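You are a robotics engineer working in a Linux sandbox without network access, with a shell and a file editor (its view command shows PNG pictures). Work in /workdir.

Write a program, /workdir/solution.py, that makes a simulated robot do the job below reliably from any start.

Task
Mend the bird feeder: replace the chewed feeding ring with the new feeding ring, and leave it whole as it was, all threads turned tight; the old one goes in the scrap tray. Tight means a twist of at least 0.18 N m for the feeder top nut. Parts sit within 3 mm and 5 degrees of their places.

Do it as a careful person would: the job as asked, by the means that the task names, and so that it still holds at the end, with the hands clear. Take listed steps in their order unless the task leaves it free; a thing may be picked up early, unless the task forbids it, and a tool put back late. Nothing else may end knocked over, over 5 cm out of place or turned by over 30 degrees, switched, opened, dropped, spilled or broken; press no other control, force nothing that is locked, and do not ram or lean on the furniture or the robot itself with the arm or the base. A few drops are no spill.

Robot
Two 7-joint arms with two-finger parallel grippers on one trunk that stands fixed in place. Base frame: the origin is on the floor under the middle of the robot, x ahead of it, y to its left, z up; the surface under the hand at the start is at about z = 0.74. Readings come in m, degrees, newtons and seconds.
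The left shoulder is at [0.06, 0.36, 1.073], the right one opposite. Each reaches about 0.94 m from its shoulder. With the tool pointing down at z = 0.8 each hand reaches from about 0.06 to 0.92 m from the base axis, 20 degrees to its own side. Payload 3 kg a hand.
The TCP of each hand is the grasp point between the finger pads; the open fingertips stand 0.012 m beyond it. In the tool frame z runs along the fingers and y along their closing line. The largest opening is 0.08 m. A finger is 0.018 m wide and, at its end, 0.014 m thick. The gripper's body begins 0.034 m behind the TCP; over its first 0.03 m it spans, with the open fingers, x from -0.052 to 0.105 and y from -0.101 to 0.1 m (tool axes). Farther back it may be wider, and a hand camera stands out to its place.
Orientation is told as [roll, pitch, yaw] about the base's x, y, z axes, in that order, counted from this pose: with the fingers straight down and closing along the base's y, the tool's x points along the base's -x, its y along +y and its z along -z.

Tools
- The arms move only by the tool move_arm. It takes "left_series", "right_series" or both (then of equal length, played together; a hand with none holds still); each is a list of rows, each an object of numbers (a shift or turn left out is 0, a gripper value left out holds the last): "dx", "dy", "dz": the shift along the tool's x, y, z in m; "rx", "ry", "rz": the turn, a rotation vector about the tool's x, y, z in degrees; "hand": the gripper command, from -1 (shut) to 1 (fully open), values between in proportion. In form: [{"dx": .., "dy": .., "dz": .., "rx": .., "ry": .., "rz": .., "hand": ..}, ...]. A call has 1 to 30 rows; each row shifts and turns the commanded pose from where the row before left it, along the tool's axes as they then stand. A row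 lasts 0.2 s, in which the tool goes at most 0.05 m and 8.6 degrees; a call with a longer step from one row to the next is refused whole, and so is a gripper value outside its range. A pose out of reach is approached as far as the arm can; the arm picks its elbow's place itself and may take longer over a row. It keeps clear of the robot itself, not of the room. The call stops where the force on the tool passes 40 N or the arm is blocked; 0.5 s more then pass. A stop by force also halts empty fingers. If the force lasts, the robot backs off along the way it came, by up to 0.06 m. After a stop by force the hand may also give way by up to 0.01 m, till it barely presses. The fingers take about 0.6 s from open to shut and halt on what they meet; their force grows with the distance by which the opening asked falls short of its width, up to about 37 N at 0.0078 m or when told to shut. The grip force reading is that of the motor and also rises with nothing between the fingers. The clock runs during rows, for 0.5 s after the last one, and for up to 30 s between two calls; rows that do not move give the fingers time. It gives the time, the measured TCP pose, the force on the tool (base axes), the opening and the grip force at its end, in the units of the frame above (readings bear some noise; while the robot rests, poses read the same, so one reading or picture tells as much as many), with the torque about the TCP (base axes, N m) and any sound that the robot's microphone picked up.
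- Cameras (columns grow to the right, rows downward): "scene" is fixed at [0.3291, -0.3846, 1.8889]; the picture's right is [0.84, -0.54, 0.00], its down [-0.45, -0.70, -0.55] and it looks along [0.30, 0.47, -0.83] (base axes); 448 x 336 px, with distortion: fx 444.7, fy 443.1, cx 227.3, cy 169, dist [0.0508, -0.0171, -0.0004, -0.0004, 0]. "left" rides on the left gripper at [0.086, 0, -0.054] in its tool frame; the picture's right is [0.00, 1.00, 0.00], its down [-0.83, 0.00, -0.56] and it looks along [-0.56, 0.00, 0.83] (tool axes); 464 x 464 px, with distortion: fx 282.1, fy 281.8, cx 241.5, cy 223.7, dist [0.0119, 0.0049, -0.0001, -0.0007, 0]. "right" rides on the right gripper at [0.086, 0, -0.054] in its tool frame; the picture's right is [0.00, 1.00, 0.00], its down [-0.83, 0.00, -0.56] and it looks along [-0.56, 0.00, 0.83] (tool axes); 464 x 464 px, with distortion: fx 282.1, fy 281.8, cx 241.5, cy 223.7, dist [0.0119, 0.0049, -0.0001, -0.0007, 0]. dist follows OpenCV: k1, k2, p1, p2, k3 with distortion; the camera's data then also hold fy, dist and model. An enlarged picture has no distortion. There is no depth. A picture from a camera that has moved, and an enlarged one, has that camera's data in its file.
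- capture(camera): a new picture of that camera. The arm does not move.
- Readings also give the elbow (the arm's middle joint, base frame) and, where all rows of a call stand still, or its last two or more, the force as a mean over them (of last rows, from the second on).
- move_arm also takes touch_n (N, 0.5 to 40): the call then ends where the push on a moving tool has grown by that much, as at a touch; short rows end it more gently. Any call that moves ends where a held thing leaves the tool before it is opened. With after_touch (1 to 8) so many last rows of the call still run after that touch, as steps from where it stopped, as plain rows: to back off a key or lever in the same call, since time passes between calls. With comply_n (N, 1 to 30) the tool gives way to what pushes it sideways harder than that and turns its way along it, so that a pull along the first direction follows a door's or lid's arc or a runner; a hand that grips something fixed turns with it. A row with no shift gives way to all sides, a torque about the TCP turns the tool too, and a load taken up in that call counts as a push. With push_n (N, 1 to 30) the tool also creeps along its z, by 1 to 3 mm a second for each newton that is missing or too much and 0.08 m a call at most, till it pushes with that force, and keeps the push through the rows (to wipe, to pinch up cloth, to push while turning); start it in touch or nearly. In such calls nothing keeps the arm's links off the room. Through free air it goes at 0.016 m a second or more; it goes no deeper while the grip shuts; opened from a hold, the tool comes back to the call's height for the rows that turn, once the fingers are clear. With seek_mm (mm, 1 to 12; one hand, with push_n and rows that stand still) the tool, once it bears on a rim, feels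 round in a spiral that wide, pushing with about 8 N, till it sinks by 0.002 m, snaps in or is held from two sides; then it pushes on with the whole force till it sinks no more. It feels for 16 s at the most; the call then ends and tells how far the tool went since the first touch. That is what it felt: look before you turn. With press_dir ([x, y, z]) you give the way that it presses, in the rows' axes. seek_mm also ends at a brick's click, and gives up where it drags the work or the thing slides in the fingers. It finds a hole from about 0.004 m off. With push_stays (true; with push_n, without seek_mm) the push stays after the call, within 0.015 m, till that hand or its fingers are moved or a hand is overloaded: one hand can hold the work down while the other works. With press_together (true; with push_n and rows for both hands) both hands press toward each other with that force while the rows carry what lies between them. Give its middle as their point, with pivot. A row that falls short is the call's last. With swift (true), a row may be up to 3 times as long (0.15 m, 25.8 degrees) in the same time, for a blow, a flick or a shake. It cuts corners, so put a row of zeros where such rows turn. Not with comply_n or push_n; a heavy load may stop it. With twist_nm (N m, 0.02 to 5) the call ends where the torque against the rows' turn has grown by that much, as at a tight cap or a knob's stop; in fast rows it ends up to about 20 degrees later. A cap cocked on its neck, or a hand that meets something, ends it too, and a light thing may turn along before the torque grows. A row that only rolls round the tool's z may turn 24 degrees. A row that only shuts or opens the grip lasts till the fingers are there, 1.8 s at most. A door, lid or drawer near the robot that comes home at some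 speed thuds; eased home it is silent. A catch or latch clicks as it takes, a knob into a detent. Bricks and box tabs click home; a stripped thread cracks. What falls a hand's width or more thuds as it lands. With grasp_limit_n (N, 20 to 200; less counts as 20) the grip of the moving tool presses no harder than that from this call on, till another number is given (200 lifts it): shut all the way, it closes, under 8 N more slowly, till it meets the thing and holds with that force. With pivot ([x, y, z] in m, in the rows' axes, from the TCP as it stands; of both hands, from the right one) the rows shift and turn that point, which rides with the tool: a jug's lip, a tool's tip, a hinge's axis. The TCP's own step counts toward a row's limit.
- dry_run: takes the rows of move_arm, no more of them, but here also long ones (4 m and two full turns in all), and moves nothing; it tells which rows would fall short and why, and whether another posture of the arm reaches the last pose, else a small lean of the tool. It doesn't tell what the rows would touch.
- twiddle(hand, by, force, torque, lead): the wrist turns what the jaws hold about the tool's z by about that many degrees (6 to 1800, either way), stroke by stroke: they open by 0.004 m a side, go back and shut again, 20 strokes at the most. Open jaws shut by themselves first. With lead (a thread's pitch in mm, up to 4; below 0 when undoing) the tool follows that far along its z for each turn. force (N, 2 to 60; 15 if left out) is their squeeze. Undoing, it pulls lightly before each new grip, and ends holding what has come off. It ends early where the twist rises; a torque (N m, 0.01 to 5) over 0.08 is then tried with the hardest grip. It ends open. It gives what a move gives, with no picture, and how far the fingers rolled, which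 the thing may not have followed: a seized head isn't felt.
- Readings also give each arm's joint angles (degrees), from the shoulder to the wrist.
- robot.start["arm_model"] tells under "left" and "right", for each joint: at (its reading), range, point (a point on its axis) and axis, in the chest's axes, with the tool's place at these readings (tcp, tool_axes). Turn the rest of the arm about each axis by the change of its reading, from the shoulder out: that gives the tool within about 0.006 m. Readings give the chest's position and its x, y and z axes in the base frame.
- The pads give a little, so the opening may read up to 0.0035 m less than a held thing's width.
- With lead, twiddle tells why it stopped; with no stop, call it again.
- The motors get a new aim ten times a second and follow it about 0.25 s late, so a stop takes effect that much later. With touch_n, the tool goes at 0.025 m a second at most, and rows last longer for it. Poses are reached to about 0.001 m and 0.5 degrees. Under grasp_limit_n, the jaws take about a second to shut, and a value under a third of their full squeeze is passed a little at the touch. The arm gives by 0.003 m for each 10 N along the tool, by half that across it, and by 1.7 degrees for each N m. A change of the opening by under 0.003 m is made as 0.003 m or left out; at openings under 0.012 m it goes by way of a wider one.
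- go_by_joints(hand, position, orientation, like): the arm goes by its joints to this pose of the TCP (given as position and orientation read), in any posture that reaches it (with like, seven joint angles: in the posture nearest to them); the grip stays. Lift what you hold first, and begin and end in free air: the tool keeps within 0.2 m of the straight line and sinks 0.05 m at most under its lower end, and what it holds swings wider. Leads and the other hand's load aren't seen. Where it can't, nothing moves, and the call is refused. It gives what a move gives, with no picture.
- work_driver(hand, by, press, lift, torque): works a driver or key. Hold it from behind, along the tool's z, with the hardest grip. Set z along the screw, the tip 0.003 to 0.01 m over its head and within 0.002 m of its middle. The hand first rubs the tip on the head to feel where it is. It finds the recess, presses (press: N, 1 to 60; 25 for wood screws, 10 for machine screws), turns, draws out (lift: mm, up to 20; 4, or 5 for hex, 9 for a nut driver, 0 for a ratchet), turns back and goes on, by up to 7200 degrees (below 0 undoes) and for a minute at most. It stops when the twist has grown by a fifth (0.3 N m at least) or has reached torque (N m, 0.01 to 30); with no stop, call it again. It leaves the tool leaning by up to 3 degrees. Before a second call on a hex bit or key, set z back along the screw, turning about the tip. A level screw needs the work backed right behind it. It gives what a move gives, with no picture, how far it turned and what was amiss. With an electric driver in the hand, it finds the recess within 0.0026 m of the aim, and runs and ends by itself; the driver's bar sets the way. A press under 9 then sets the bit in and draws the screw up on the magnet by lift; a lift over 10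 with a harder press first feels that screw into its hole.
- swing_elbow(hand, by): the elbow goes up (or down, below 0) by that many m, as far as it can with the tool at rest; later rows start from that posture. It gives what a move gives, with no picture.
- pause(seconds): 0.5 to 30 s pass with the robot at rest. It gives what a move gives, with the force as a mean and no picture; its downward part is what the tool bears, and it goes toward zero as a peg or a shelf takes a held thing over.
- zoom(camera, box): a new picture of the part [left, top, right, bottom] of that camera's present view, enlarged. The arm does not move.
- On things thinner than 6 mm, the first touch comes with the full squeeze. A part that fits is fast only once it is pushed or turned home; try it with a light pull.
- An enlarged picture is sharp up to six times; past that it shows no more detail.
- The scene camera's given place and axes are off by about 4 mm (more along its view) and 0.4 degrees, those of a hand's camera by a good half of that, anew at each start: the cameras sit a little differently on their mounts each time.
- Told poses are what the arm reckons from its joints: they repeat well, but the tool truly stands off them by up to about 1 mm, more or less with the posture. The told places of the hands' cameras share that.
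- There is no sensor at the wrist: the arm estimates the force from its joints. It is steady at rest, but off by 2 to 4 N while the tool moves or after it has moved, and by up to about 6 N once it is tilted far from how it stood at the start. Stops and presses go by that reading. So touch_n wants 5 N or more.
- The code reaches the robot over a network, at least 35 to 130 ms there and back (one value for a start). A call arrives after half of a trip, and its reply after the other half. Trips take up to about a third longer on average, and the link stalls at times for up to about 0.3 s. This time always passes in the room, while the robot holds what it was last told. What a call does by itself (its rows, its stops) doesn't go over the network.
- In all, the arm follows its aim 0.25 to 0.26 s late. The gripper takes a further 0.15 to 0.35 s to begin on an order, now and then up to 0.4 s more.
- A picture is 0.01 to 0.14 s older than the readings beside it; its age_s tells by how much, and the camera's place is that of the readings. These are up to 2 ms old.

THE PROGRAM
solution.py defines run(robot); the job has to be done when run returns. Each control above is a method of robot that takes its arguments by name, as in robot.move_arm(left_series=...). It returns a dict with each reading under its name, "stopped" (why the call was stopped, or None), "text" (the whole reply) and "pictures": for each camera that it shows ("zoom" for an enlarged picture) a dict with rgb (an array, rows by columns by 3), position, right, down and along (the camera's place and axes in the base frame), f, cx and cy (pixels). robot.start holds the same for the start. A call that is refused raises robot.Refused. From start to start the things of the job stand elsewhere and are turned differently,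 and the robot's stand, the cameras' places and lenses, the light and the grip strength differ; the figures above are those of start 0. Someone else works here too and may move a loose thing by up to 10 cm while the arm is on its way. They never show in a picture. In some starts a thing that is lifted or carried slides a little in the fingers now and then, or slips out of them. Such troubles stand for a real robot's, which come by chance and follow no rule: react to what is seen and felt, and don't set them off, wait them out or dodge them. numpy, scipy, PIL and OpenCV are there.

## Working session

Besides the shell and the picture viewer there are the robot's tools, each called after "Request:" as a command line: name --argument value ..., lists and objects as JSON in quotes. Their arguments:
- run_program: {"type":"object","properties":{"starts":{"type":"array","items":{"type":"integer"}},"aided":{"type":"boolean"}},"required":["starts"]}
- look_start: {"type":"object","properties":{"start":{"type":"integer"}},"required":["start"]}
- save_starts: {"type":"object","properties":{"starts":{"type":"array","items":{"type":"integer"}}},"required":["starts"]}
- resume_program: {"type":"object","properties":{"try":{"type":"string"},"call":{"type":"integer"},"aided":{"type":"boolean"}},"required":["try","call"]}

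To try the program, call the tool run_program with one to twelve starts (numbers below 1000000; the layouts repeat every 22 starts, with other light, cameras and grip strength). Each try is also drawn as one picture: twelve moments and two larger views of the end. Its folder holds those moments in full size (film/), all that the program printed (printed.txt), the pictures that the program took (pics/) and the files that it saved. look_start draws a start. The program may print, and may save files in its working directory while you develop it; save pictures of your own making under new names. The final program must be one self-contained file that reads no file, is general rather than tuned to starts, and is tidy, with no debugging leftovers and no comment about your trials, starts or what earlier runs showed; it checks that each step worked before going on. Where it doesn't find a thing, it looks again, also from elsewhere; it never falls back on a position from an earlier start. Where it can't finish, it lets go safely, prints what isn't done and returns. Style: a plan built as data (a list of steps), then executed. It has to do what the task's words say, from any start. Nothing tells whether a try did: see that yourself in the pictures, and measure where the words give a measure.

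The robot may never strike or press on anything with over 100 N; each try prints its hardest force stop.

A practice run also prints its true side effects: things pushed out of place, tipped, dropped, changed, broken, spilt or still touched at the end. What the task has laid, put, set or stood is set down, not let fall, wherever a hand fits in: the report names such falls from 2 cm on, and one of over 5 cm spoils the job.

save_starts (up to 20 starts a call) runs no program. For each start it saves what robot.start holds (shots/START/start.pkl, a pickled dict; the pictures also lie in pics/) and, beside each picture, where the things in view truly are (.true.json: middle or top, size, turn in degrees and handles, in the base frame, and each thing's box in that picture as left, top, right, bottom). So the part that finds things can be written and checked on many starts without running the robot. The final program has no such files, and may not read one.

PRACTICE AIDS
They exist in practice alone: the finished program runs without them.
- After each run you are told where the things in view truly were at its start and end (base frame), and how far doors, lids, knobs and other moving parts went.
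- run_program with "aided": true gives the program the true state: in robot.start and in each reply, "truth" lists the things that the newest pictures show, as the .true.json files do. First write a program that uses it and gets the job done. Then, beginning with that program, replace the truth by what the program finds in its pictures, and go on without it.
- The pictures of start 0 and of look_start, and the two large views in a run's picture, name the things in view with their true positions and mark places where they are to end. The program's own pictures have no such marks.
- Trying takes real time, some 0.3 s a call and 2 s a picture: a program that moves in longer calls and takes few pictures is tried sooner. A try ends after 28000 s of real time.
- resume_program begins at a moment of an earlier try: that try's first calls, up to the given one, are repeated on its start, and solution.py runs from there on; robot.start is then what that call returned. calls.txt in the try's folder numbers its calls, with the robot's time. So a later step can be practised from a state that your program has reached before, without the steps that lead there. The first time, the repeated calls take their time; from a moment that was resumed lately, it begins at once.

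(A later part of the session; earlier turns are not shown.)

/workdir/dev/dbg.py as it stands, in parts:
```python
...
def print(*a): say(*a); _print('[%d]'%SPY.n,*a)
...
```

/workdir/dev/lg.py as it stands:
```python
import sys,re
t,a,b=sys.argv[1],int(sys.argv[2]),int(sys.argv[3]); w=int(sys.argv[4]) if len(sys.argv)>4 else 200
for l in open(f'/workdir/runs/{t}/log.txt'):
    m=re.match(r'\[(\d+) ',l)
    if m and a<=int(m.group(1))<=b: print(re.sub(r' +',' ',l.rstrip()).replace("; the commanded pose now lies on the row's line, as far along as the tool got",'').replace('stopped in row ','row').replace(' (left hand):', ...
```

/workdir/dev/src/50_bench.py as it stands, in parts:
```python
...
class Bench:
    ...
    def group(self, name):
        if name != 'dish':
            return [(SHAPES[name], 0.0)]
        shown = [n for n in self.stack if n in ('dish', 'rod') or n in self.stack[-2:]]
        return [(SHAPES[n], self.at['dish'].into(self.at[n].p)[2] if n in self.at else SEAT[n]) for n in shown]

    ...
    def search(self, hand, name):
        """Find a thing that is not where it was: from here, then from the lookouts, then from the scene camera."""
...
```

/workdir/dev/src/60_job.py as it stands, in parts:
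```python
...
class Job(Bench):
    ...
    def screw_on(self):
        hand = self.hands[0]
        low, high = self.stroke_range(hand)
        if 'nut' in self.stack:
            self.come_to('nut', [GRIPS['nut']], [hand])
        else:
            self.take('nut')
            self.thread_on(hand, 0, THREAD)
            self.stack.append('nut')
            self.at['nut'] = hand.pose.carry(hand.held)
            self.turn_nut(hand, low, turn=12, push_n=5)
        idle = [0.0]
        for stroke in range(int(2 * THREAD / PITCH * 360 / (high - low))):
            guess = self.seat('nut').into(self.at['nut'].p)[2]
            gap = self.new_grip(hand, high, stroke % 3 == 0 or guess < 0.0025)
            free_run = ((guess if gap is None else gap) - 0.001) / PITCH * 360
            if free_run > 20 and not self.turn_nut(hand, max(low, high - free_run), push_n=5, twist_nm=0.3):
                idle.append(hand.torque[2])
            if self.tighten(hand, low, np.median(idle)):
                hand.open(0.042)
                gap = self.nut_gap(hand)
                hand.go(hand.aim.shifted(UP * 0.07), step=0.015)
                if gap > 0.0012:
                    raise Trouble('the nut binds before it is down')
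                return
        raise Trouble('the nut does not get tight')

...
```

```bash
cd /workdir; echo == 10; python dev/lg.py 021_start10 160 200;python dev/lg.py 021_start10 296 320; echo == 12; python dev/lg.py 021_start12 225 283
```

```text
== 10
[162 279s] seen old ring [ 0.4806 -0.1708 0.7407] lean 0.6 0.78/0.81 err [-0.6 -0.7 0.7] tilt 0 yaw -137.0
[162 279s] STEP put the chewed ring in the scrap tray cpu 20
[165 289s] seen old ring [ 0.4812 -0.1732 0.7392] lean 0.2 0.46/0.83 err [ 0.2 -3.1 -0.8] tilt 0 yaw -137.0
[167 293s] mv r [ 0.4809 -0.1729 0.7647] yaw -30 d [ 0.2 -0.2 -0.7] F [ 0.1 0. -0.8] T [-0.06 -0.04 -0.03] w 0.0799 {'touch_n': 9}
[169 296s] mv r [ 0.4807 -0.1736 0.7774] yaw -30 d [-0. -0.9 0. ] F [ 1.2 -0.4 -0.6] T [0.08 0.18 0.01] w 0.0569 {'touch_n': 6}
[170 296s] held old ring off [ 4.3 -2. -4.6] tilt 0.5 0.48/0.74 0.72/0.84 0.25/0.71 err [ 4.4 -4.3 -5.2] tilt 0 yaw -137.0
[172 300s] seen tray None None 0.65/0.81
[173 300s] found tray [ 0.6788 -0.2874 0.7416] lean 0.0 (1, 1) err [-21.2 -7.4 1.6] tilt 0 yaw -90.0
[175 305s] seen tray None None 0.57/0.83
[176 305s] found tray [ 0.6985 -0.28 0.7409] lean 0.0 (1, 1) err [-1.5 0. 0.9] tilt 0 yaw -90.0
[178 309s] seen tray None None 0.58/0.65
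[179 309s] found tray [ 0.6782 -0.2871 0.7425] lean 0.0 (1, 1) err [-21.8 -7.1 2.5] tilt 0 yaw -90.0
[181 314s] seen tray None None 0.57/0.82
[182 314s] found tray [ 0.6987 -0.2827 0.7415] lean 0.0 (1, 1) err [-1.3 -2.7 1.5] tilt 0 yaw -90.0
[182 314s] Trouble: the old ring is not in the tray.
[184 318s] seen tray None None 0.45/0.69
[196 337s] found tray [ 0.6941 -0.2847 0.7408] lean 0.0 (1, 1) err [-5.9 -4.7 0.8] tilt 0 yaw -90.0 (stale)
[198 342s] seen tray None None 0.56/0.64
[296 509s] spot old ring [ 0.68 -0.11 0.7409]
[298 512s] held old ring off [ 4.9 -1.5 -4.9] tilt 0.6 0.73/0.80 err [ 4.7 3.9 -5.2] tilt 1 yaw -47.0
[299 514s] mv r [ 0.6769 -0.1132 0.7795] yaw 60 d [-0.8 -0.7 -0.2] F [ 0.6 -0.3 -0.1] T [-0.13 -0.01 0.26] w 0.0569 {'touch_n': 8}
[300 517s] mv r [ 0.677 -0.1124 0.7649] yaw 60 d [-0.7 0.1 1.8] F [-0.4 -0.2 3.4] T [-0.02 -0.01 0.02] w 0.0569 {'touch_n': 6}
[300 517s] lowered old ring [ 0.5 1. -7. ]
[301 517s] held old ring off [ 4.3 -2. -4.2] tilt 0.7 0.74/0.78 err [ 4.6 4.3 -5.4] tilt 0 yaw -47.0
[302 518s] spot old ring [ 0.48 -0.13 0.7409]
[304 522s] held old ring off [ 4.5 -2. -4. ] tilt 0.8 0.70/0.83 err [ 6.1 1.7 -5.2] tilt 1 yaw -77.0
[305 524s] mv r [ 0.4753 -0.1306 0.7787] yaw 30 d [-1.2 -1.4 0.4] F [-0.1 0.3 0.2] T [ 0.06 0.04 -0.06] w 0.0569 {'touch_n': 8}
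[306 526s] mv r [ 0.4753 -0.1303 0.7648] yaw 30 d [-1.2 -1.1 3.2] F [0.7 0.1 0.2] T [-0.26 0.19 0.01] w 0.0569 {'touch_n': 6} row9 TOUCH
[306 526s] lowered old ring [-0.1 0.4 -6.2]
[307 526s] held old ring off [ 4.4 -1.9 -4.1] tilt 0.7 0.71/0.78 err [ 5.7 1.4 -5.4] tilt 0 yaw -78.0
[308 528s] spot old ring [ 0.5 -0.23 0.7409]
[310 530s] held old ring off [ 4.3 -1.9 -4.2] tilt 0.8 0.67/0.78 err [ 6.5 -2. -5.2] tilt 0 yaw -107.0
[311 532s] mv r [ 0.4955 -0.228 0.7792] yaw -0 d [ 0.1 0.4 -0.1] F [0.5 1. 0.5] T [-0.03 0.12 0.12] w 0.0569 {'touch_n': 8}
[312 535s] mv r [ 0.4962 -0.2276 0.7648] yaw -0 d [0.8 0.8 2.5] F [-1.3 0.3 3.8] T [-0.06 -0.19 0.07] w 0.0569 {'touch_n': 6}
[312 535s] lowered old ring [ 0.4 0.7 -6.4]
[313 535s] held old ring off [ 4.3 -2. -4.2] tilt 0.7 0.69/0.71 err [ 6.2 -1.3 -5.5] tilt 0 yaw -107.0
[314 537s] mv r [ 0.4954 -0.2275 0.8018] yaw -0 d [-0.8 0.1 -3. ] F [-0.4 2. -0.6] T [ 0.02 -0.04 0.02] w 0.0569
[314 537s] The right hand could not be drawn back: the old ring could not be set down.
[314 537s] Not done: put the chewed ring in the scrap tray; put the new ring on; put the tube on; put the collar on; put the roof on; screw the nut on tight; check the feeder.
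== 12
[225 418s] mv l [ 0.7092 -0.0188 0.8956] yaw 111 d [-1.2 -1. -3.8] F [ 0.2 2.2 -2.6] T [-0.45 -0.22 -0.26] w 0.0609
[227 420s] seen tube [ 0.7229 -0.0485 0.7765] lean 0.1 0.91/1.00 err [-0.1 -1.5 0.5] tilt 0 yaw -112.0
[227 420s] seated tube [-0.3 -0.7 -1.1] 0.0
[227 420s] STEP put the collar on cpu 23
[229 426s] seen collar [ 0.5804 -0.1496 0.741 ] lean 0.1 0.95/0.95 err [-0.6 -0.6 1. ] tilt 0 yaw -113.0
[231 430s] mv l [ 0.5805 -0.1492 0.7606] yaw -0 d [ 0.3 0.7 -0.5] F [-0.1 0.2 1.7] T [-0.03 -0.13 0.15] w 0.0799 {'touch_n': 9}
[233 433s] mv l [ 0.5806 -0.1493 0.7723] yaw -0 d [ 0.4 0.6 -0.8] F [ 0.7 1.6 -2.6] T [-0.2 -0.05 -0.04] w 0.0529 {'touch_n': 6}
[234 433s] held collar off [-0.4 -0.2 -0.6] tilt 0.1 0.92/0.96 err [-0.8 -0.5 0.2] tilt 0 yaw -113.0
[235 437s] mv l [ 0.7315 -0.0796 0.9457] yaw 0 d [-72.1 -32. -0.3] F [-1.1 -0.8 0.6] T [ 0.07 -0.21 0.15] w 0.0529
[236 437s] held collar off [-0.3 -0.7 -0.3] tilt 0.1 0.87/1.00 err [-0.8 -1.4 0.9] tilt 0 yaw -113.0
[237 437s] seen tip [ 0.7217 -0.0481 0.9008] lean 0.0 0.46/1.00 err [-1.3 -1.1 1.2] tilt 0 yaw -112.0
[239 440s] mv l [ 0.7216 -0.0475 0.9338] yaw -0 d [-0.6 -1.2 -0.3] F [ 0.6 0.2 -0.1] T [-0.06 -0.18 0.12] w 0.0529 {'touch_n': 9}
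[244 450s] mv l [ 0.7223 -0.0475 0.8787] yaw -0 d [ 0.1 -1. -0.8] F [0.8 0.6 1.4] T [-0.05 -0.13 0.21] w 0.0529 {'touch_n': 9}
[245 452s] mv l [ 0.7227 -0.0477 0.8704] yaw -0 d [ 0.5 -1.2 7.1] F [-0.5 0.5 1.4] T [-0.06 -0.13 0.09] w 0.0529 {'touch_n': 7} row9 TOUCH
[245 452s] lowered collar [ 0.6 -0.4 -1. ]
[249 456s] seen collar [ 0.7225 -0.0482 0.8506] lean 0.0 0.95/1.00 err [-0.5 -1.2 0.6] tilt 0 yaw -113.0
[249 456s] seated collar [ 0.8 -0.2 -1. ] 0.0
[249 456s] STEP put the roof on cpu 24
[251 459s] seen roof [0.5811 0.1096 0.7408] lean 0.1 0.89/1.00 err [ 0.1 -0.4 0.8] tilt 0 yaw -113.0
[253 463s] mv l [0.5816 0.1091 0.7773] yaw -0 d [-0.7 -0.3 0.5] F [ 0. -0.8 0.7] T [ 0.1 -0.07 0.06] w 0.0797 {'touch_n': 9}
[255 466s] mv l [0.5815 0.1101 0.789 ] yaw 0 d [-0.8 0.7 0.2] F [ 0.6 0.9 -3. ] T [-0.12 -0.05 0.06] w 0.026 {'touch_n': 6}
[256 466s] held roof off [-0.7 -0.6 -0.1] tilt 0.3 0.88/1.00 err [-0.3 -0.4 0.4] tilt 0 yaw -113.0
[257 471s] mv l [ 0.7517 -0.0109 1.0423] yaw 0 d [-50.9 36.6 80.2] F [ 0. -0.2 -1. ] T [-0.06 -0.07 -0.01] w 0.026
[258 471s] held roof off [-0.5 -0.3 -0.5] tilt 0.3 0.80/0.95 err [ 0. -1.2 0.3] tilt 0 yaw -113.0
[259 471s] seen tip None None 0.00/1.00 0.00/1.00
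[260 471s] found dish [ 0.752 -0.286 0.7408] lean 0.0 (1, 1) err [ 29. -239. 0.4] tilt 0 yaw -112.0
[261 473s] mv l [ 0.7512 -0.0122 1.0415] yaw 0 d [-81.5 273.5 80. ] F [-0.1 -0.4 -0.7] T [-0.02 -0.05 -0.03] w 0.026
[262 473s] held roof off [-0.6 -0.4 0.2] tilt 0.3 0.81/0.95 err [-0.6 -0.6 1.2] tilt 0 yaw -113.0
[263 473s] seen tip None None 0.00/1.00 0.00/1.00
[264 473s] found dish [ 0.7275 -0.2869 0.7404] lean 0.0 (1, 1) err [ 4.5 -239.9 -0. ] tilt 0 yaw -112.0
[265 476s] mv l [ 0.7513 -0.012 1.0416] yaw 0 d [-57.1 274.6 81.2] F [-0.1 -0.5 -0.7] T [-0.01 -0.06 0. ] w 0.026
[266 476s] held roof off [-0.7 -0.6 0.1] tilt 0.3 0.82/0.95 err [-0.6 -0.6 1.2] tilt 0 yaw -113.0
[267 476s] seen tip None None 0.00/1.00 0.00/1.00
[268 476s] found dish [ 0.7447 -0.279 0.7407] lean 0.0 (1, 1) err [ 21.7 -232. 0.3] tilt 0 yaw -112.0
[269 478s] mv l [ 0.7506 -0.0139 1.042 ] yaw 0 d [-75. 264.6 81.1] F [ 0.4 0. -1.4] T [-0.05 0.04 -0.01] w 0.026
[270 478s] held roof off [-0.9 -0.4 -0.1] tilt 0.4 0.80/0.95 err [-0.5 -1.3 0.4] tilt 0 yaw -113.0
[271 478s] seen tip None None 0.00/1.00 0.00/1.00
[272 478s] found dish [ 0.7228 -0.288 0.7408] lean 0.0 (1, 1) err [ -0.2 -241. 0.4] tilt 0 yaw -112.0
[272 478s] Trouble: the rod does not show.
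[272 478s] Trouble: the hand has no room to put the roof on.
[272 478s] Trouble: the hand has no room to put the roof on.
[272 478s] Trouble: the hand has no room to put the roof on.
[272 478s] spot roof [ 0.56 -0.17 0.7406]
[274 485s] held roof off [-0.5 -0.4 0. ] tilt 0.3 0.83/1.00 err [-0. -0.4 0.4] tilt 0 yaw -113.0
[275 487s] mv l [ 0.5604 -0.1692 0.785 ] yaw 0 d [ 0.3 1. -0.4] F [-0.5 1.8 0.1] T [-0.24 -0.13 0.19] w 0.026 {'touch_n': 8}
[276 489s] mv l [ 0.5605 -0.1696 0.7774] yaw 0 d [0.4 0.6 9. ] F [0.8 0.6 1.3] T [0.04 0.09 0.03] w 0.026 {'touch_n': 6} row8 TOUCH
[276 489s] lowered roof [-0. -0. 0.4]
[280 494s] seen roof [ 0.5598 -0.1699 0.7408] lean 0.1 0.87/1.00 err [-0.2 -0.9 0.8] tilt 0 yaw -113.0
[282 500s] mv l [0.3617 0.4594 1.0444] yaw -0 d [ 1.7 -0.6 3.8] F [ 1.1 -0.6 -0.9] T [ 0.03 -0.03 -0.04] w 0.0801
[283 501s] Not done: put the roof on; screw the nut on tight; check the feeder.
```

```bash
cd /workdir; ls runs/021_start10/*.jpg runs/021_start12/*.jpg; for s in 0 1 2 7 8 11; do echo == $s; grep -E "push_n|twists|gap" runs/021_start$s/log.txt | awk '/screw the nut on/{f=1} {print}' | sed -E 's/mv l \[[^]]*\] //; s/ d \[[^]]*\]//; s/ F \[[^]]*\]//; s/T \[ *[-0-9.]+ +[-0-9.]+ +/T /; s/stopped in row//; s/\(left hand\)://; s/push_n/p/; s/twist_nm/t/' | tail -14 | cut -c1-90; done
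```

```text
runs/021_start10/fits0.jpg
runs/021_start10/fits1.jpg
runs/021_start10/fits2.jpg
runs/021_start12/fits0.jpg
runs/021_start12/fits1.jpg
runs/021_start12/fits2.jpg
== 0
[341 588s]   yaw 70 T -0.15] w 0.0269 {'p': 13, 't': 0.25}  9  TWIST; 
[342 589s]   yaw 67 T 0.26] w 0.0269 {'p': 13} 
[343 590s]   yaw 63 T 0.24] w 0.0269 {'p': 13} 
[344 591s]   yaw 59 T 0.31] w 0.0269 {'p': 13} 
[345 592s]   yaw 55 T 0.26] w 0.0269 {'p': 13} 
[346 593s]   yaw 51 T 0.2 ] w 0.0269 {'p': 13} 
[347 594s]   yaw 47 T 0.09] w 0.0267 {'p': 13} 
[348 595s]   yaw 42 T -0.06] w 0.0265 {'p': 13} 
[348 595s] twists [ 0.    0.3   0.28  0.35  0.3   0.24  0.13 -0.02]
[349 596s]   yaw 34 T -0.09] w 0.0253 {'p': 13, 't': 0.25}  3  TWIST; 
[350 597s]   yaw 32 T 0.38] w 0.0253 {'p': 13} 
[351 598s]   yaw 28 T 0.37] w 0.0253 {'p': 13} 
[351 598s] twists [0.   0.42 0.41]
[353 600s]  gap 0.24
== 1
[352 611s]   yaw -101 T 0.19] w 0.0251 {'p': 13} 
[353 612s]   yaw -105 T 0.21] w 0.0251 {'p': 13} 
[354 613s]   yaw -109 T 0.24] w 0.0251 {'p': 13} 
[355 614s]   yaw -113 T 0.18] w 0.0251 {'p': 13} 
[356 615s]   yaw -117 T 0.25] w 0.0251 {'p': 13} 
[357 616s]   yaw -121 T 0.16] w 0.0251 {'p': 13} 
[357 616s] twists [0.   0.08 0.19 0.21 0.24 0.18 0.25 0.16]
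[358 620s]   yaw -195 T 0.06] w 0.0251 {'p': 13, 't': 0.25} 
[361 625s]  gap 0.31
[364 632s]   yaw 30 T 0.24] w 0.0267 {'p': 13, 't': 0.25}  16  TWIST; 
[365 633s]   yaw 26 T 0.49] w 0.0267 {'p': 13} 
[366 634s]   yaw 23 T 0.51] w 0.0267 {'p': 13} 
[366 634s] twists [0.   0.49 0.51]
[368 636s]  gap 0.01
== 2
[315 538s]   yaw -220 T 0.02] w 0.0269 {'p': 5, 't': 0.3} 
[318 543s]  gap 2.71
[321 554s]   yaw -220 T -0.05] w 0.0269 {'p': 5, 't': 0.3} 
[324 559s]  gap 1.35
[327 564s]   yaw -12 T -0.12] w 0.0269 {'p': 5, 't': 0.3} 
[328 572s]   yaw -152 T 0.  ] w 0.0269 {'p': 13, 't': 0.25} 
[329 574s]   yaw -186 T 0.03] w 0.0265 {'p': 13, 't': 0.25} 
[332 579s]  gap 0.53
[336 591s]   yaw -50 T 0.14] w 0.0269 {'p': 13, 't': 0.25} 
[337 594s]   yaw -98 T -0.27] w 0.0254 {'p': 13, 't': 0.25}  11  TWIST; 
[338 595s]   yaw -100 T 0.37] w 0.0254 {'p': 13} 
[339 596s]   yaw -104 T 0.5 ] w 0.0257 {'p': 13} 
[339 596s] twists [0.   0.4  0.52]
[341 598s]  gap 0.05
== 7
[314 539s]   yaw -220 T 0.11] w 0.0255 {'p': 5, 't': 0.3} 
[317 544s]  gap 2.27
[320 554s]   yaw -221 T -0.02] w 0.0255 {'p': 5, 't': 0.3} 
[323 559s]  gap 1.13
[326 563s]   yaw 63 T 0.04] w 0.0259 {'p': 5, 't': 0.3} 
[327 570s]   yaw -77 T 0.07] w 0.0255 {'p': 13, 't': 0.25} 
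[328 574s]   yaw -185 T -0.01] w 0.0255 {'p': 13, 't': 0.25} 
[331 579s]  gap 0.32
[334 589s]   yaw 8 T 0.1 ] w 0.0255 {'p': 13, 't': 0.25}  21  TWIST; 
[335 590s]   yaw 4 T 0.23] w 0.0255 {'p': 13} 
[336 591s]   yaw 0 T 0.48] w 0.0255 {'p': 13} 
[337 592s]   yaw -4 T 0.4 ] w 0.0255 {'p': 13} 
[337 592s] twists [0.   0.19 0.44 0.36]
[339 594s]  gap -0.25
== 8
[336 581s]   yaw -182 T 0.34] w 0.0253 {'p': 13} 
[337 582s]   yaw -187 T 0.29] w 0.0253 {'p': 13} 
[338 583s]   yaw -191 T 0.27] w 0.0253 {'p': 13} 
[339 584s]   yaw -195 T 0.24] w 0.0253 {'p': 13} 
[340 585s]   yaw -199 T 0.39] w 0.0253 {'p': 13} 
[341 586s]   yaw -202 T 0.32] w 0.0253 {'p': 13} 
[342 587s]   yaw -206 T 0.33] w 0.0253 {'p': 13} 
[342 587s] twists [0.   0.21 0.16 0.14 0.11 0.26 0.19 0.2 ]
[345 592s]  gap 0.29
[349 598s]   yaw 100 T 0.31] w 0.0262 {'p': 13, 't': 0.25}  2  TWIST; 
[350 599s]   yaw 96 T 0.58] w 0.0266 {'p': 13} 
[351 600s]   yaw 92 T 0.49] w 0.0269 {'p': 13} 
[351 600s] twists [0.   0.45 0.36]
[353 602s]  gap 0.44
== 11
[362 624s]   yaw 70 T 0.14] w 0.0269 {'p': 13, 't': 0.25}  5  TWIST; 
[363 626s]   yaw 67 T 0.35] w 0.0269 {'p': 13} 
[364 626s]   yaw 63 T 0.22] w 0.0269 {'p': 13} 
[365 627s]   yaw 59 T 0.32] w 0.0271 {'p': 13} 
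[366 628s]   yaw 55 T 0.4 ] w 0.0271 {'p': 13} 
[367 629s]   yaw 51 T 0.32] w 0.0271 {'p': 13} 
[368 630s]   yaw 47 T 0.2 ] w 0.0269 {'p': 13} 
[369 631s]   yaw 43 T 0.31] w 0.0265 {'p': 13} 
[369 631s] twists [0.   0.3  0.16 0.26 0.34 0.26 0.15 0.26]
[370 633s]   yaw 25 T -0.14] w 0.0254 {'p': 13, 't': 0.25}  6  TWIST; 
[371 634s]   yaw 22 T 0.51] w 0.0256 {'p': 13} 
[372 635s]   yaw 19 T 0.55] w 0.0258 {'p': 13} 
[372 635s] twists [0.   0.46 0.5 ]
[374 636s]  gap 0.60
```

View /workdir/runs/021_start10/fits1.jpg

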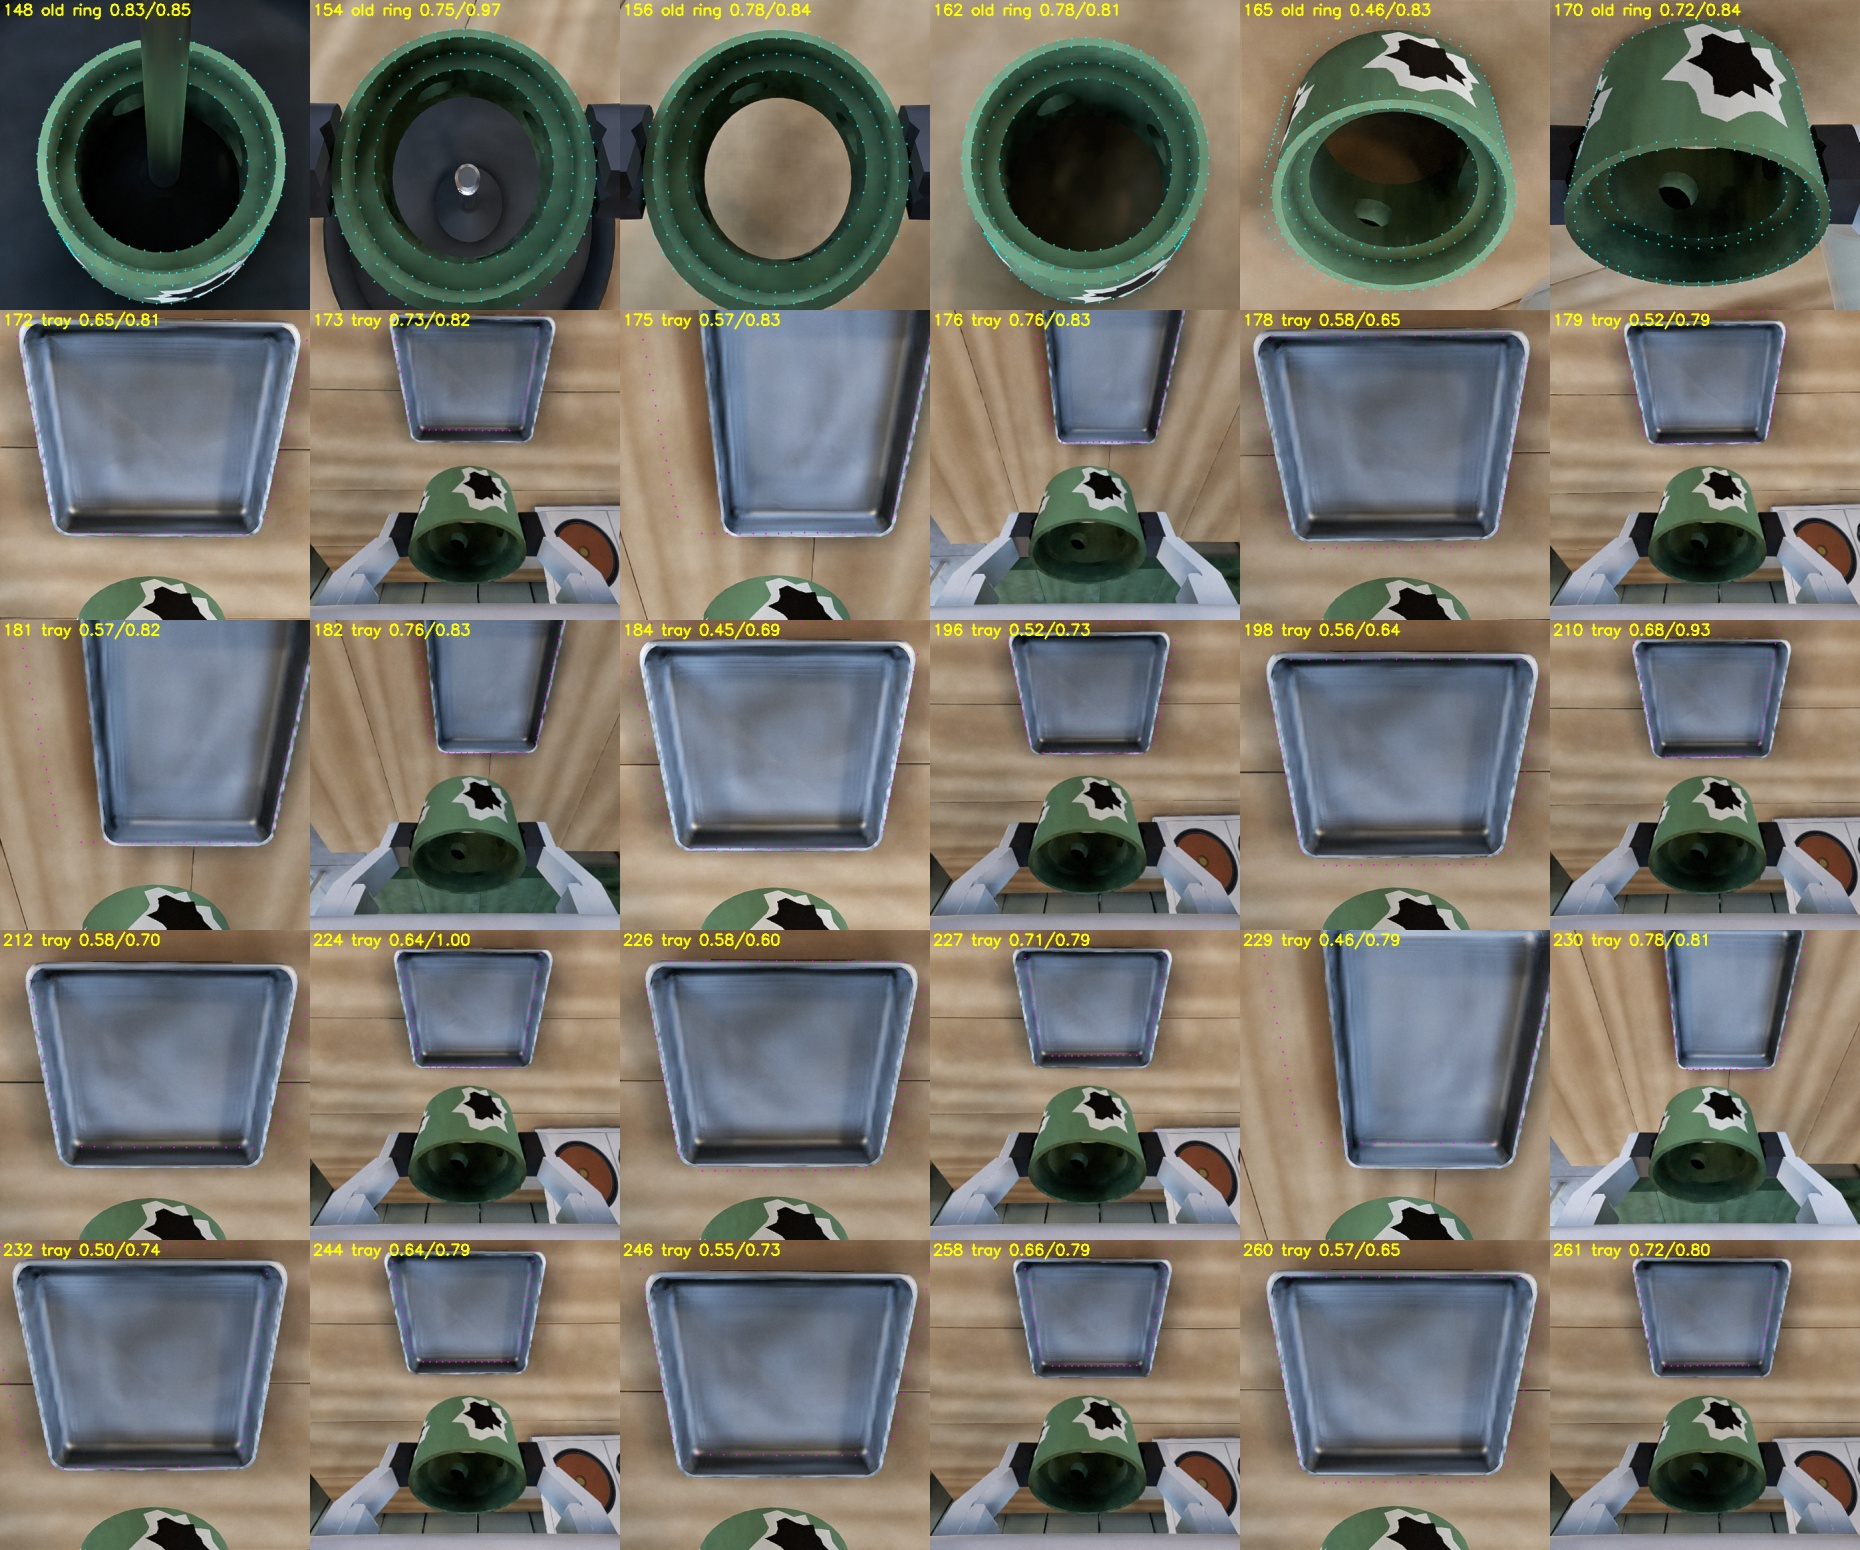

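```bash
cd /workdir; for s in 0 1 2 7 8 10 11 12; do echo == $s; grep -E " calib|felt|seated|None" runs/021_start$s/log.txt | cut -c1-150 | head -16; grep " held " runs/021_start$s/log.txt | python -c "
import sys,re,numpy as np
for l in sys.stdin:
    m=re.search(r'off \[(.*?)\] tilt ([0-9.]+)',l)
    if not m or np.abs(np.array(m.group(1).split(),float)).max()>2 or float(m.group(2))>1.5: print('   BIG',l[:130].rstrip())" | head -5; done
```

```text
== 0
[30 51s] calib [-3.2168 -1.0305 -3.6058] [ 0.232  -0.0071 -0.038 ] [0.84 0.86 0.87 0.85] [0.7165 0.3039 0.7413] lean 0.0 err [0.5 0.9 0.9] tilt 0 yaw 
[217 365s]  seated new ring [ 0.7 -0.6 -1.3] 0.0
[238 397s]  seated tube [ 1.1 -0.9 -0.8] 0.0
[258 428s]  seated collar [ 0.6 -0.2 -0.8] 0.0
[278 458s]  seated roof [ 0.   0.4 -0.9] 0.0
[356 604s]  seated roof [ 0.   0.4 -0.8] 0.0
[356 604s]  seated nut [-0.5 -0.1 -0.5] 0.0
== 1
[30 51s] calib [2.3702 1.118  2.6202] [-0.0323 -0.027   0.0815] [0.87 0.88 0.81 0.9 ] [0.7176 0.1353 0.7407] lean 0.0 err [-0.4  0.3  0.3] tilt 0 yaw 
[208 355s]  seated new ring [ 0.7 -0.5 -1.3] 0.0
[228 387s]  seated tube [ 1.   0.1 -0.6] 0.0
[251 424s]  seated collar [ 0.5 -0.3 -0.5] 0.0
[271 454s]  seated roof [-0.6 -0.1 -0.7] 0.0
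[371 640s]  seated roof [-0.6 -0.1 -0.2] 0.0
[371 640s]  seated nut [-1.1 -0.3 -0.2] 0.0
== 2
[30 52s] calib [1.5044 2.8493 1.4713] [-0.2171  0.0953 -0.1254] [0.87 0.86 0.88 0.87] [0.5777 0.2353 0.7418] lean 0.0 err [-1.3  0.3  1.4] tilt 0 yaw 
[208 354s]  seated new ring [-0.3 -0.6 -1.3] 0.0
[227 383s]  seated tube [-1.1 -0.7 -0.8] 0.0
[249 416s]  seated collar [ 0.   0.4 -1.2] 0.0
[270 447s]  seated roof [-0.5  0.8 -1.4] 0.0
[344 604s]  seated roof [-0.5  0.8 -1.2] 0.0
[344 604s]  seated nut [ 0.   0.3 -1.2] 0.0
   BIG [177 302s]  held old ring off [-0.2  2.5 -0.3] tilt 0.2 0.65/0.71 err [-1.4  2.3  1.7] tilt 0 yaw -143.0
   BIG [181 307s]  held old ring off [ 0.2  2.6 -0.1] tilt 0.2 0.71/0.68 err [-1.6  2.9  2.2] tilt 0 yaw -143.0
== 7
[30 51s] calib [ 6.1158 -0.9314 -5.3056] [ 0.0443 -0.5408  0.3222] [0.85 0.86 0.84 0.88] [0.6441 0.2541 0.7405] lean 0.0 err [2.1 1.1 0.1] tilt 0 yaw 
[210 365s]  seated new ring [ 0.8  0.4 -1.5] 0.0
[228 393s] felt -0.0008679626408591989
[232 398s]  seated tube [ 0.7  1.7 -0.9] 0.0
[251 427s]  seated collar [ 0.4 -0.3 -0.9] 0.0
[270 454s]  seated roof [ 0.7 -0.8 -1.2] 0.0
[272 457s]  seen nut None None 0.03/1.00 0.03/1.00 
[342 597s]  seated roof [ 0.7 -0.8 -1.2] 0.0
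[342 597s]  seated nut [ 0.2 -0.8 -1.4] 0.0
   BIG [227 393s]   mv l [0.6419 0.2582 0.8392] yaw 110 d [-1.7 -0.2 -8.5] F [ 0.8 -3.1 -0.1] T [-0.1   0.38  0.42] w 0.0479 {'push_n': 7
== 8
[30 50s] calib [0.6624 2.3898 2.0637] [-0.0788 -0.2653  0.1177] [0.89 0.9  0.9  0.87] [0.6811 0.0724 0.74  ] lean 0.0 err [-0.9  0.4 -0.4] tilt 0 yaw 
[204 344s]  seated new ring [ 0.1 -0.1 -1. ] 0.0
[223 374s] felt -0.0009885813220656958
[227 378s]  seated tube [ 0.8  1.2 -0.7] 0.0
[248 412s]  seated collar [-0.1  0.9 -1. ] 0.0
[279 458s]  seated roof [ 0.3 -0.1 -0.9] 0.0
[356 607s]  seated roof [ 0.3 -0.1 -0.6] 0.0
[356 607s]  seated nut [ 0.5 -0.8 -0.1] 0.0
   BIG [169 285s]  held old ring off [-1.1  2.2 -0.3] tilt 0.3 0.55/0.60 0.50/0.65 err [ 0.6  2.1 -1.8] tilt 0 yaw -120.0
   BIG [173 290s]  held old ring off [-1.1  2.5 -0. ] tilt 0.2 0.63/0.67 err [ 1.   2.3 -1.2] tilt 0 yaw -120.0
   BIG [222 374s]   mv l [0.6809 0.0759 0.8396] yaw 110 d [ 0.   1.6 -7.9] F [ 2.2 -1.5  1.6] T [-0.06  0.35 -0.1 ] w 0.0474 {'push_n': 7
== 10
[30 52s] calib [ 1.0029 -2.3543  0.9325] [ 0.1458 -0.1908  0.0732] [0.88 0.87 0.9  0.91] [0.6633 0.0439 0.7409] lean 0.0 err [ 0.3 -1.1  0.5] tilt 0 y
[172 300s]  seen tray None None 0.65/0.81 
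[175 305s]  seen tray None None 0.57/0.83 
[178 309s]  seen tray None None 0.58/0.65 
[181 314s]  seen tray None None 0.57/0.82 
[184 318s]  seen tray None None 0.45/0.69 
[198 342s]  seen tray None None 0.56/0.64 
[212 367s]  seen tray None None 0.58/0.70 
[226 391s]  seen tray None None 0.58/0.60 
[229 396s]  seen tray None None 0.46/0.79 
[232 400s]  seen tray None None 0.50/0.74 
[246 425s]  seen tray None None 0.55/0.73 
[260 449s]  seen tray None None 0.57/0.65 
[263 454s]  seen tray None None 0.57/0.83 
[266 458s]  seen tray None None 0.56/0.65 
[280 483s]  seen tray None None 0.58/0.73 
   BIG [170 296s]  held old ring off [ 4.3 -2.  -4.6] tilt 0.5 0.48/0.74 0.72/0.84 0.25/0.71 err [ 4.4 -4.3 -5.2] tilt 0 yaw -137.0
   BIG [298 512s]  held old ring off [ 4.9 -1.5 -4.9] tilt 0.6 0.73/0.80 err [ 4.7  3.9 -5.2] tilt 1 yaw -47.0
   BIG [301 517s]  held old ring off [ 4.3 -2.  -4.2] tilt 0.7 0.74/0.78 err [ 4.6  4.3 -5.4] tilt 0 yaw -47.0
   BIG [304 522s]  held old ring off [ 4.5 -2.  -4. ] tilt 0.8 0.70/0.83 err [ 6.1  1.7 -5.2] tilt 1 yaw -77.0
   BIG [307 526s]  held old ring off [ 4.4 -1.9 -4.1] tilt 0.7 0.71/0.78 err [ 5.7  1.4 -5.4] tilt 0 yaw -78.0
== 11
[30 50s] calib [ 0.8326  2.1647 -2.043 ] [ 0.2807 -0.4376  0.0624] [0.85 0.81 0.83 0.86] [0.5929 0.1293 0.7406] lean 0.0 err [-1.1  0.3  0.2] tilt 0 y
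[203 340s]  seated new ring [ 0.3 -0.2 -1.4] 0.0
[226 375s]  seated tube [ 0.9 -0.2 -0.8] 0.0
[260 424s]  seated collar [-0.4 -0.5 -0.8] 0.0
[292 470s]  seated roof [ 0.1  0.1 -0.9] 0.0
[377 640s]  seated roof [ 0.1  0.1 -0.8] 0.0
[377 640s]  seated nut [-0.2  0.2 -0.2] 0.0
== 12
[30 55s] calib [-1.8961  0.7977  6.9391] [ 0.043   0.1389 -0.0887] [0.85 0.87 0.89 0.88] [ 0.7229 -0.0451  0.7406] lean 0.0 err [-0.1 -1.1  0.2] tilt 
[202 366s]  seated new ring [ 0.2 -0.6 -1.4] 0.0
[223 415s] felt -0.0011436252927496948
[227 420s]  seated tube [-0.3 -0.7 -1.1] 0.0
[249 456s]  seated collar [ 0.8 -0.2 -1. ] 0.0
[259 471s]  seen tip None None 0.00/1.00 0.00/1.00 
[263 473s]  seen tip None None 0.00/1.00 0.00/1.00 
[267 476s]  seen tip None None 0.00/1.00 0.00/1.00 
[271 478s]  seen tip None None 0.00/1.00 0.00/1.00 
```

```bash
cd /workdir; python dev/lg.py 021_start7 84 95 170; python dev/lg.py 021_start7 270 280 170; python dev/lg.py 021_start11 226 292 150 | grep -v held; grep -h "found" runs/021_start*/log.txt | awk '$1=="[22"' | cut -c1-130
```

```text
[89 170s] mv l [0.6427 0.2534 0.9259] yaw 100 d [-0.1 0.6 2. ] F [ 1.4 0.6 -1.8] T [-0.03 0.18 -0.17] w 0.0262 {'touch_n': 6}
[91 171s] held nut off [-0.6 0.5 -0.3] tilt 0.4 0.67/0.60 0.65/0.61 err [ 0.3 -0.1 0.4] tilt 0 yaw -51.0
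[91 171s] STEP put the nut aside cpu 15
[91 171s] spot nut [0.52 0.17 0.7405]
[93 176s] held nut off [-0.6 0.5 0. ] tilt 0.2 0.64/0.76 err [0.3 1. 1. ] tilt 0 yaw -150.0
[94 178s] mv l [0.521 0.1694 0.7628] yaw 0 d [-0.2 0.9 -0.5] F [ 1.7 -1.5 1. ] T [0.16 0.17 0.22] w 0.0262 {'touch_n': 8}
[95 180s] mv l [0.5213 0.1687 0.7549] yaw 0 d [0.1 0.2 8.9] F [ 2.4 -1.5 1.9] T [0.09 0.28 0.19] w 0.0262 {'touch_n': 6} row6 TOUCH
[95 180s] lowered nut [ 0.8 -0.9 0.4]
[270 454s] seen roof [0.643 0.2544 0.8465] lean 0.5 0.89/1.00 err [0.8 1.5 0.5] tilt 0 yaw -71.0
[270 454s] seated roof [ 0.7 -0.8 -1.2] 0.0
[270 454s] STEP screw the nut on tight cpu 25
[272 457s] seen nut None None 0.03/1.00 0.03/1.00
[273 457s] found nut [0.5852 0.1382 0.7408] lean 0.0 (1, 1) err [1.2 0.2 0.8] tilt 0 yaw -160.0
[275 460s] seen nut [0.5855 0.1395 0.7408] lean 0.6 0.62/1.00 err [1.4 1.5 0.8] tilt 0 yaw -160.0
[277 464s] mv l [0.5856 0.1391 0.7546] yaw 30 d [ 0.8 -0.9 -0.3] F [ 2.4 -0.7 1.3] T [0.04 0.24 0.25] w 0.0798 {'touch_n': 9}
[279 467s] mv l [0.5862 0.1394 0.7669] yaw 30 d [ 1.4 -0.6 -0. ] F [ 0.8 -0.3 -1.1] T [-0.03 0.1 -0.05] w 0.0266 {'touch_n': 6}
[280 467s] held nut off [-0.4 1. -0. ] tilt 0.6 0.63/0.86 0.64/0.86 err [0.3 1. 0.9] tilt 0 yaw -160.0
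[226 375s] seen tube [0.5915 0.127 0.7766] lean 0.0 0.89/1.00 err [-0.5 1. 0.6] tilt 0 yaw -105.0
[226 375s] seated tube [ 0.9 -0.2 -0.8] 0.0
[226 375s] STEP put the collar on cpu 24
[228 381s] seen collar [0.5 0.2703 0.741 ] lean 0.3 0.95/0.92 err [-0.9 1.4 1. ] tilt 0 yaw -105.0
[230 384s] mv l [0.5004 0.2709 0.7606] yaw 0 d [-0.1 0.2 -1.1] F [3. 0.9 0.1] T [-0.23 0.21 0.05] w 0.08 {'touch_n': 9}
[232 388s] mv l [0.5007 0.2708 0.772 ] yaw 0 d [ 0.2 0.1 -1.7] F [1.9 1.2 0.3] T [-0.22 0.16 0.04] w 0.0531 {'touch_n': 6}
[236 391s] seen tip [0.5915 0.1273 0.9007] lean 0.0 0.77/1.00 err [-0.5 0.3 1.1] tilt 0 yaw -105.0
[238 394s] mv l [0.5907 0.1265 0.9333] yaw 0 d [-0.1 0.2 -0.8] F [1.6 0.5 0.1] T [-0.28 0.11 0.16] w 0.0531 {'touch_n': 9}
[243 403s] mv l [0.592 0.1271 0.8982] yaw -0 d [ 1.2 0.3 18.5] F [1.1 0.5 1.1] T [-0.18 0.13 0.26] w 0.0531 {'touch_n': 9} row8 TOUCH
[243 403s] lowered collar [ 0.2 0.3 27. ]
[249 408s] seen tip [0.5915 0.1271 0.9007] lean 0.0 0.74/1.00 err [-0.5 0.1 1.1] tilt 0 yaw -105.0
[251 411s] mv l [0.5924 0.1265 0.9335] yaw 0 d [ 0.2 -0.3 0.4] F [3. 1.4 0.8] T [-0.35 0.21 0.23] w 0.0531 {'touch_n': 9}
[255 418s] mv l [0.5909 0.1266 0.8788] yaw 0 d [-0.5 -0.1 0.2] F [ 1.8 0.5 -0.2] T [-0.19 0.12 0.17] w 0.0531 {'touch_n': 9}
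[256 420s] mv l [0.5913 0.1263 0.8704] yaw 0 d [-0.1 -0.4 8.3] F [1.7 2.3 0.3] T [-0.42 0.16 0.08] w 0.0531 {'touch_n': 7} row8 TOUCH
[256 420s] lowered collar [-0.2 -0.1 -0.9]
[260 424s] seen collar [0.5911 0.1266 0.8507] lean 0.2 0.93/1.00 err [-0.9 0.6 0.7] tilt 0 yaw -105.0
[260 424s] seated collar [-0.4 -0.5 -0.8] 0.0
[260 424s] STEP put the roof on cpu 25
[262 426s] seen roof [ 0.5405 -0.07 0.7407] lean 0.3 0.86/1.00 err [-0.4 1.1 0.7] tilt 0 yaw -106.0
[264 430s] mv l [ 0.5402 -0.071 0.7769] yaw -0 d [-0.8 -0.6 0.8] F [ 2.2 -0.3 -0.6] T [-0.17 0.13 0.1 ] w 0.08 {'touch_n': 9}
[266 433s] mv l [ 0.541 -0.0706 0.7891] yaw 0 d [ 0. -0.2 1. ] F [ 2.5 1.1 -1.3] T [-0.17 0.07 0.18] w 0.0258 {'touch_n': 6}
[270 438s] seen tip [0.5913 0.1275 0.9007] lean 0.0 0.81/1.00 err [-0.7 0.5 1.1] tilt 0 yaw -105.0
[272 441s] mv l [0.5916 0.127 0.9506] yaw -0 d [ 0.1 -0.6 0.3] F [ 2.4 1.3 -0.4] T [-0.17 0.1 0. ] w 0.0258 {'touch_n': 9}
[274 445s] mv l [0.5922 0.1261 0.8995] yaw -0 d [ 0.8 -0.7 7.9] F [ 1.3 1.6 -0.2] T [-0.32 0.11 0.15] w 0.0258 {'touch_n': 9} row11 TOUCH
[274 445s] lowered roof [ 0.5 -1. 15.7]
[280 452s] seen tip [0.5912 0.1271 0.9006] lean 0.0 0.79/1.00 err [-0.8 0.1 1. ] tilt 0 yaw -105.0
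[282 455s] mv l [0.5916 0.1269 0.95 ] yaw -0 d [ 0.2 0.8 -0.5] F [ 1.8 0.1 -0.3] T [-0.16 0.2 0.11] w 0.0258 {'touch_n': 9}
[287 464s] mv l [0.5912 0.1267 0.8913] yaw -0 d [-0.1 0.1 -0.3] F [ 3.3 -0.3 0. ] T [-0.04 0.42 0.03] w 0.0258 {'touch_n': 9}
[288 466s] mv l [0.5918 0.127 0.883 ] yaw -0 d [0.5 0.4 8. ] F [1. 1.3 1.1] T [-0.22 0.2 0.12] w 0.0258 {'touch_n': 7} row8 TOUCH
[288 466s] lowered roof [ 0.2 0.1 -0.7]
[292 470s] seen roof [0.5912 0.1272 0.8465] lean 0.2 0.84/1.00 err [-0.7 1.2 0.5] tilt 0 yaw -105.0
[292 470s] seated roof [ 0.1 0.1 -0.9] 0.0
[292 470s] STEP screw the nut on tight cpu 27
[22 25s] found dish [0.7206 0.307  0.7393] lean 0.0 (7, np.float64(0.067)) err [ 4.6  4.  -1.1] tilt 0 yaw -157.0
[22 25s] found new ring [0.8499 0.2916 0.7399] lean 0.0 (4, np.float64(0.017)) err [ 2.9  5.6 -0.1] tilt 0 yaw -97.0
[22 25s] found tray [0.6908 0.0149 0.7398] lean 0.0 (5, np.float64(0.023)) err [-0.2  5.9 -0.2] tilt 0 yaw 15.0 (stale)
[22 25s] found dish [0.7151 0.132  0.7412] lean 0.0 (6, np.float64(0.04)) err [-2.9 -3.   0.8] tilt 0 yaw -45.0
[22 25s] found new ring [0.6043 0.1636 0.7397] lean 0.0 (6, np.float64(0.021)) err [-2.7 -2.4 -0.3] tilt 0 yaw -62.0
[22 25s] found tray [ 0.6975 -0.2291  0.7404] lean 0.0 (4, np.float64(0.008)) err [-2.5  0.9  0.4] tilt 0 yaw -90.0 (stale)
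[22 26s] found dish [0.6674 0.044  0.7407] lean 0.0 (9, np.float64(0.069)) err [ 4.4 -1.   0.3] tilt 0 yaw -137.0
[22 26s] found new ring [0.7293 0.2823 0.7379] lean 1.4 (5, np.float64(0.031)) err [ 8.8 -1.7 -2.1] tilt 0 yaw -94.0
[22 26s] found tray [ 0.7019 -0.2837  0.7393] lean 0.0 (5, np.float64(0.02)) err [ 1.9 -3.7 -0.7] tilt 0 yaw -90.0 (stale)
[22 24s] found dish [0.594  0.1261 0.7402] lean 0.0 (6, np.float64(0.043)) err [-0.  -2.9 -0.2] tilt 0 yaw -106.0
[22 24s] found new ring [0.6908 0.2997 0.737 ] lean 0.0 (5, np.float64(0.015)) err [-0.2  1.7 -3. ] tilt 0 yaw -91.0
[22 24s] found tray [ 0.6989 -0.2322  0.7379] lean 0.0 (5, np.float64(0.019)) err [-1.1 -2.2 -2.1] tilt 0 yaw -90.0 (stale)
[22 28s] found dish [ 0.7192 -0.0445  0.7398] lean 0.0 (8, np.float64(0.041)) err [-3.8 -0.5 -0.6] tilt 0 yaw -114.0
[22 28s] found new ring [0.7756 0.2726 0.7385] lean 0.0 (6, np.float64(0.037)) err [ 1.6 -2.4 -1.5] tilt 0 yaw -87.0
[22 28s] found tray [ 0.7448 -0.2801  0.7405] lean 1.1 (4, np.float64(0.007)) err [-4.9 -0.3  0.5] tilt 0 yaw -90.0 (stale)
[22 25s] found dish [0.5726 0.2332 0.7395] lean 0.0 (4, np.float64(0.033)) err [-6.4 -1.8 -0.9] tilt 0 yaw -134.0
[22 25s] found new ring [0.5885 0.3443 0.7393] lean 0.0 (5, np.float64(0.013)) err [-5.5 -2.7 -0.7] tilt 0 yaw -106.0
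[22 25s] found tray [ 0.6434 -0.0798  0.74  ] lean 0.0 (5, np.float64(0.028)) err [-6.6  0.2  0. ] tilt 0 yaw -90.0 (stale)
[22 25s] found dish [0.6486 0.2501 0.7368] lean 0.0 (6, np.float64(0.02)) err [ 6.6 -2.9 -3.6] tilt 0 yaw -71.0
[22 25s] found new ring [0.585  0.4173 0.7378] lean 0.0 (5, np.float64(0.018)) err [ 6.  -2.7 -2.2] tilt 0 yaw -74.0
[22 25s] found tray [ 0.7483 -0.1315  0.7387] lean 1.2 (7, np.float64(0.035)) err [-1.4 -1.5 -1.3] tilt 0 yaw -90.0 (stale)
[22 24s] found dish [0.6778 0.0733 0.737 ] lean 0.0 (5, np.float64(0.014)) err [-4.2  1.3 -3.4] tilt 0 yaw -121.0
[22 24s] found new ring [0.7272 0.27   0.738 ] lean 0.0 (6, np.float64(0.028)) err [-2.8  1.  -2. ] tilt 0 yaw -106.0
[22 24s] found tray [ 0.6976 -0.1799  0.7379] lean 1.5 (4, np.float64(0.013)) err [-2.   0.3 -2.1] tilt 0 yaw -90.0 (stale)
```

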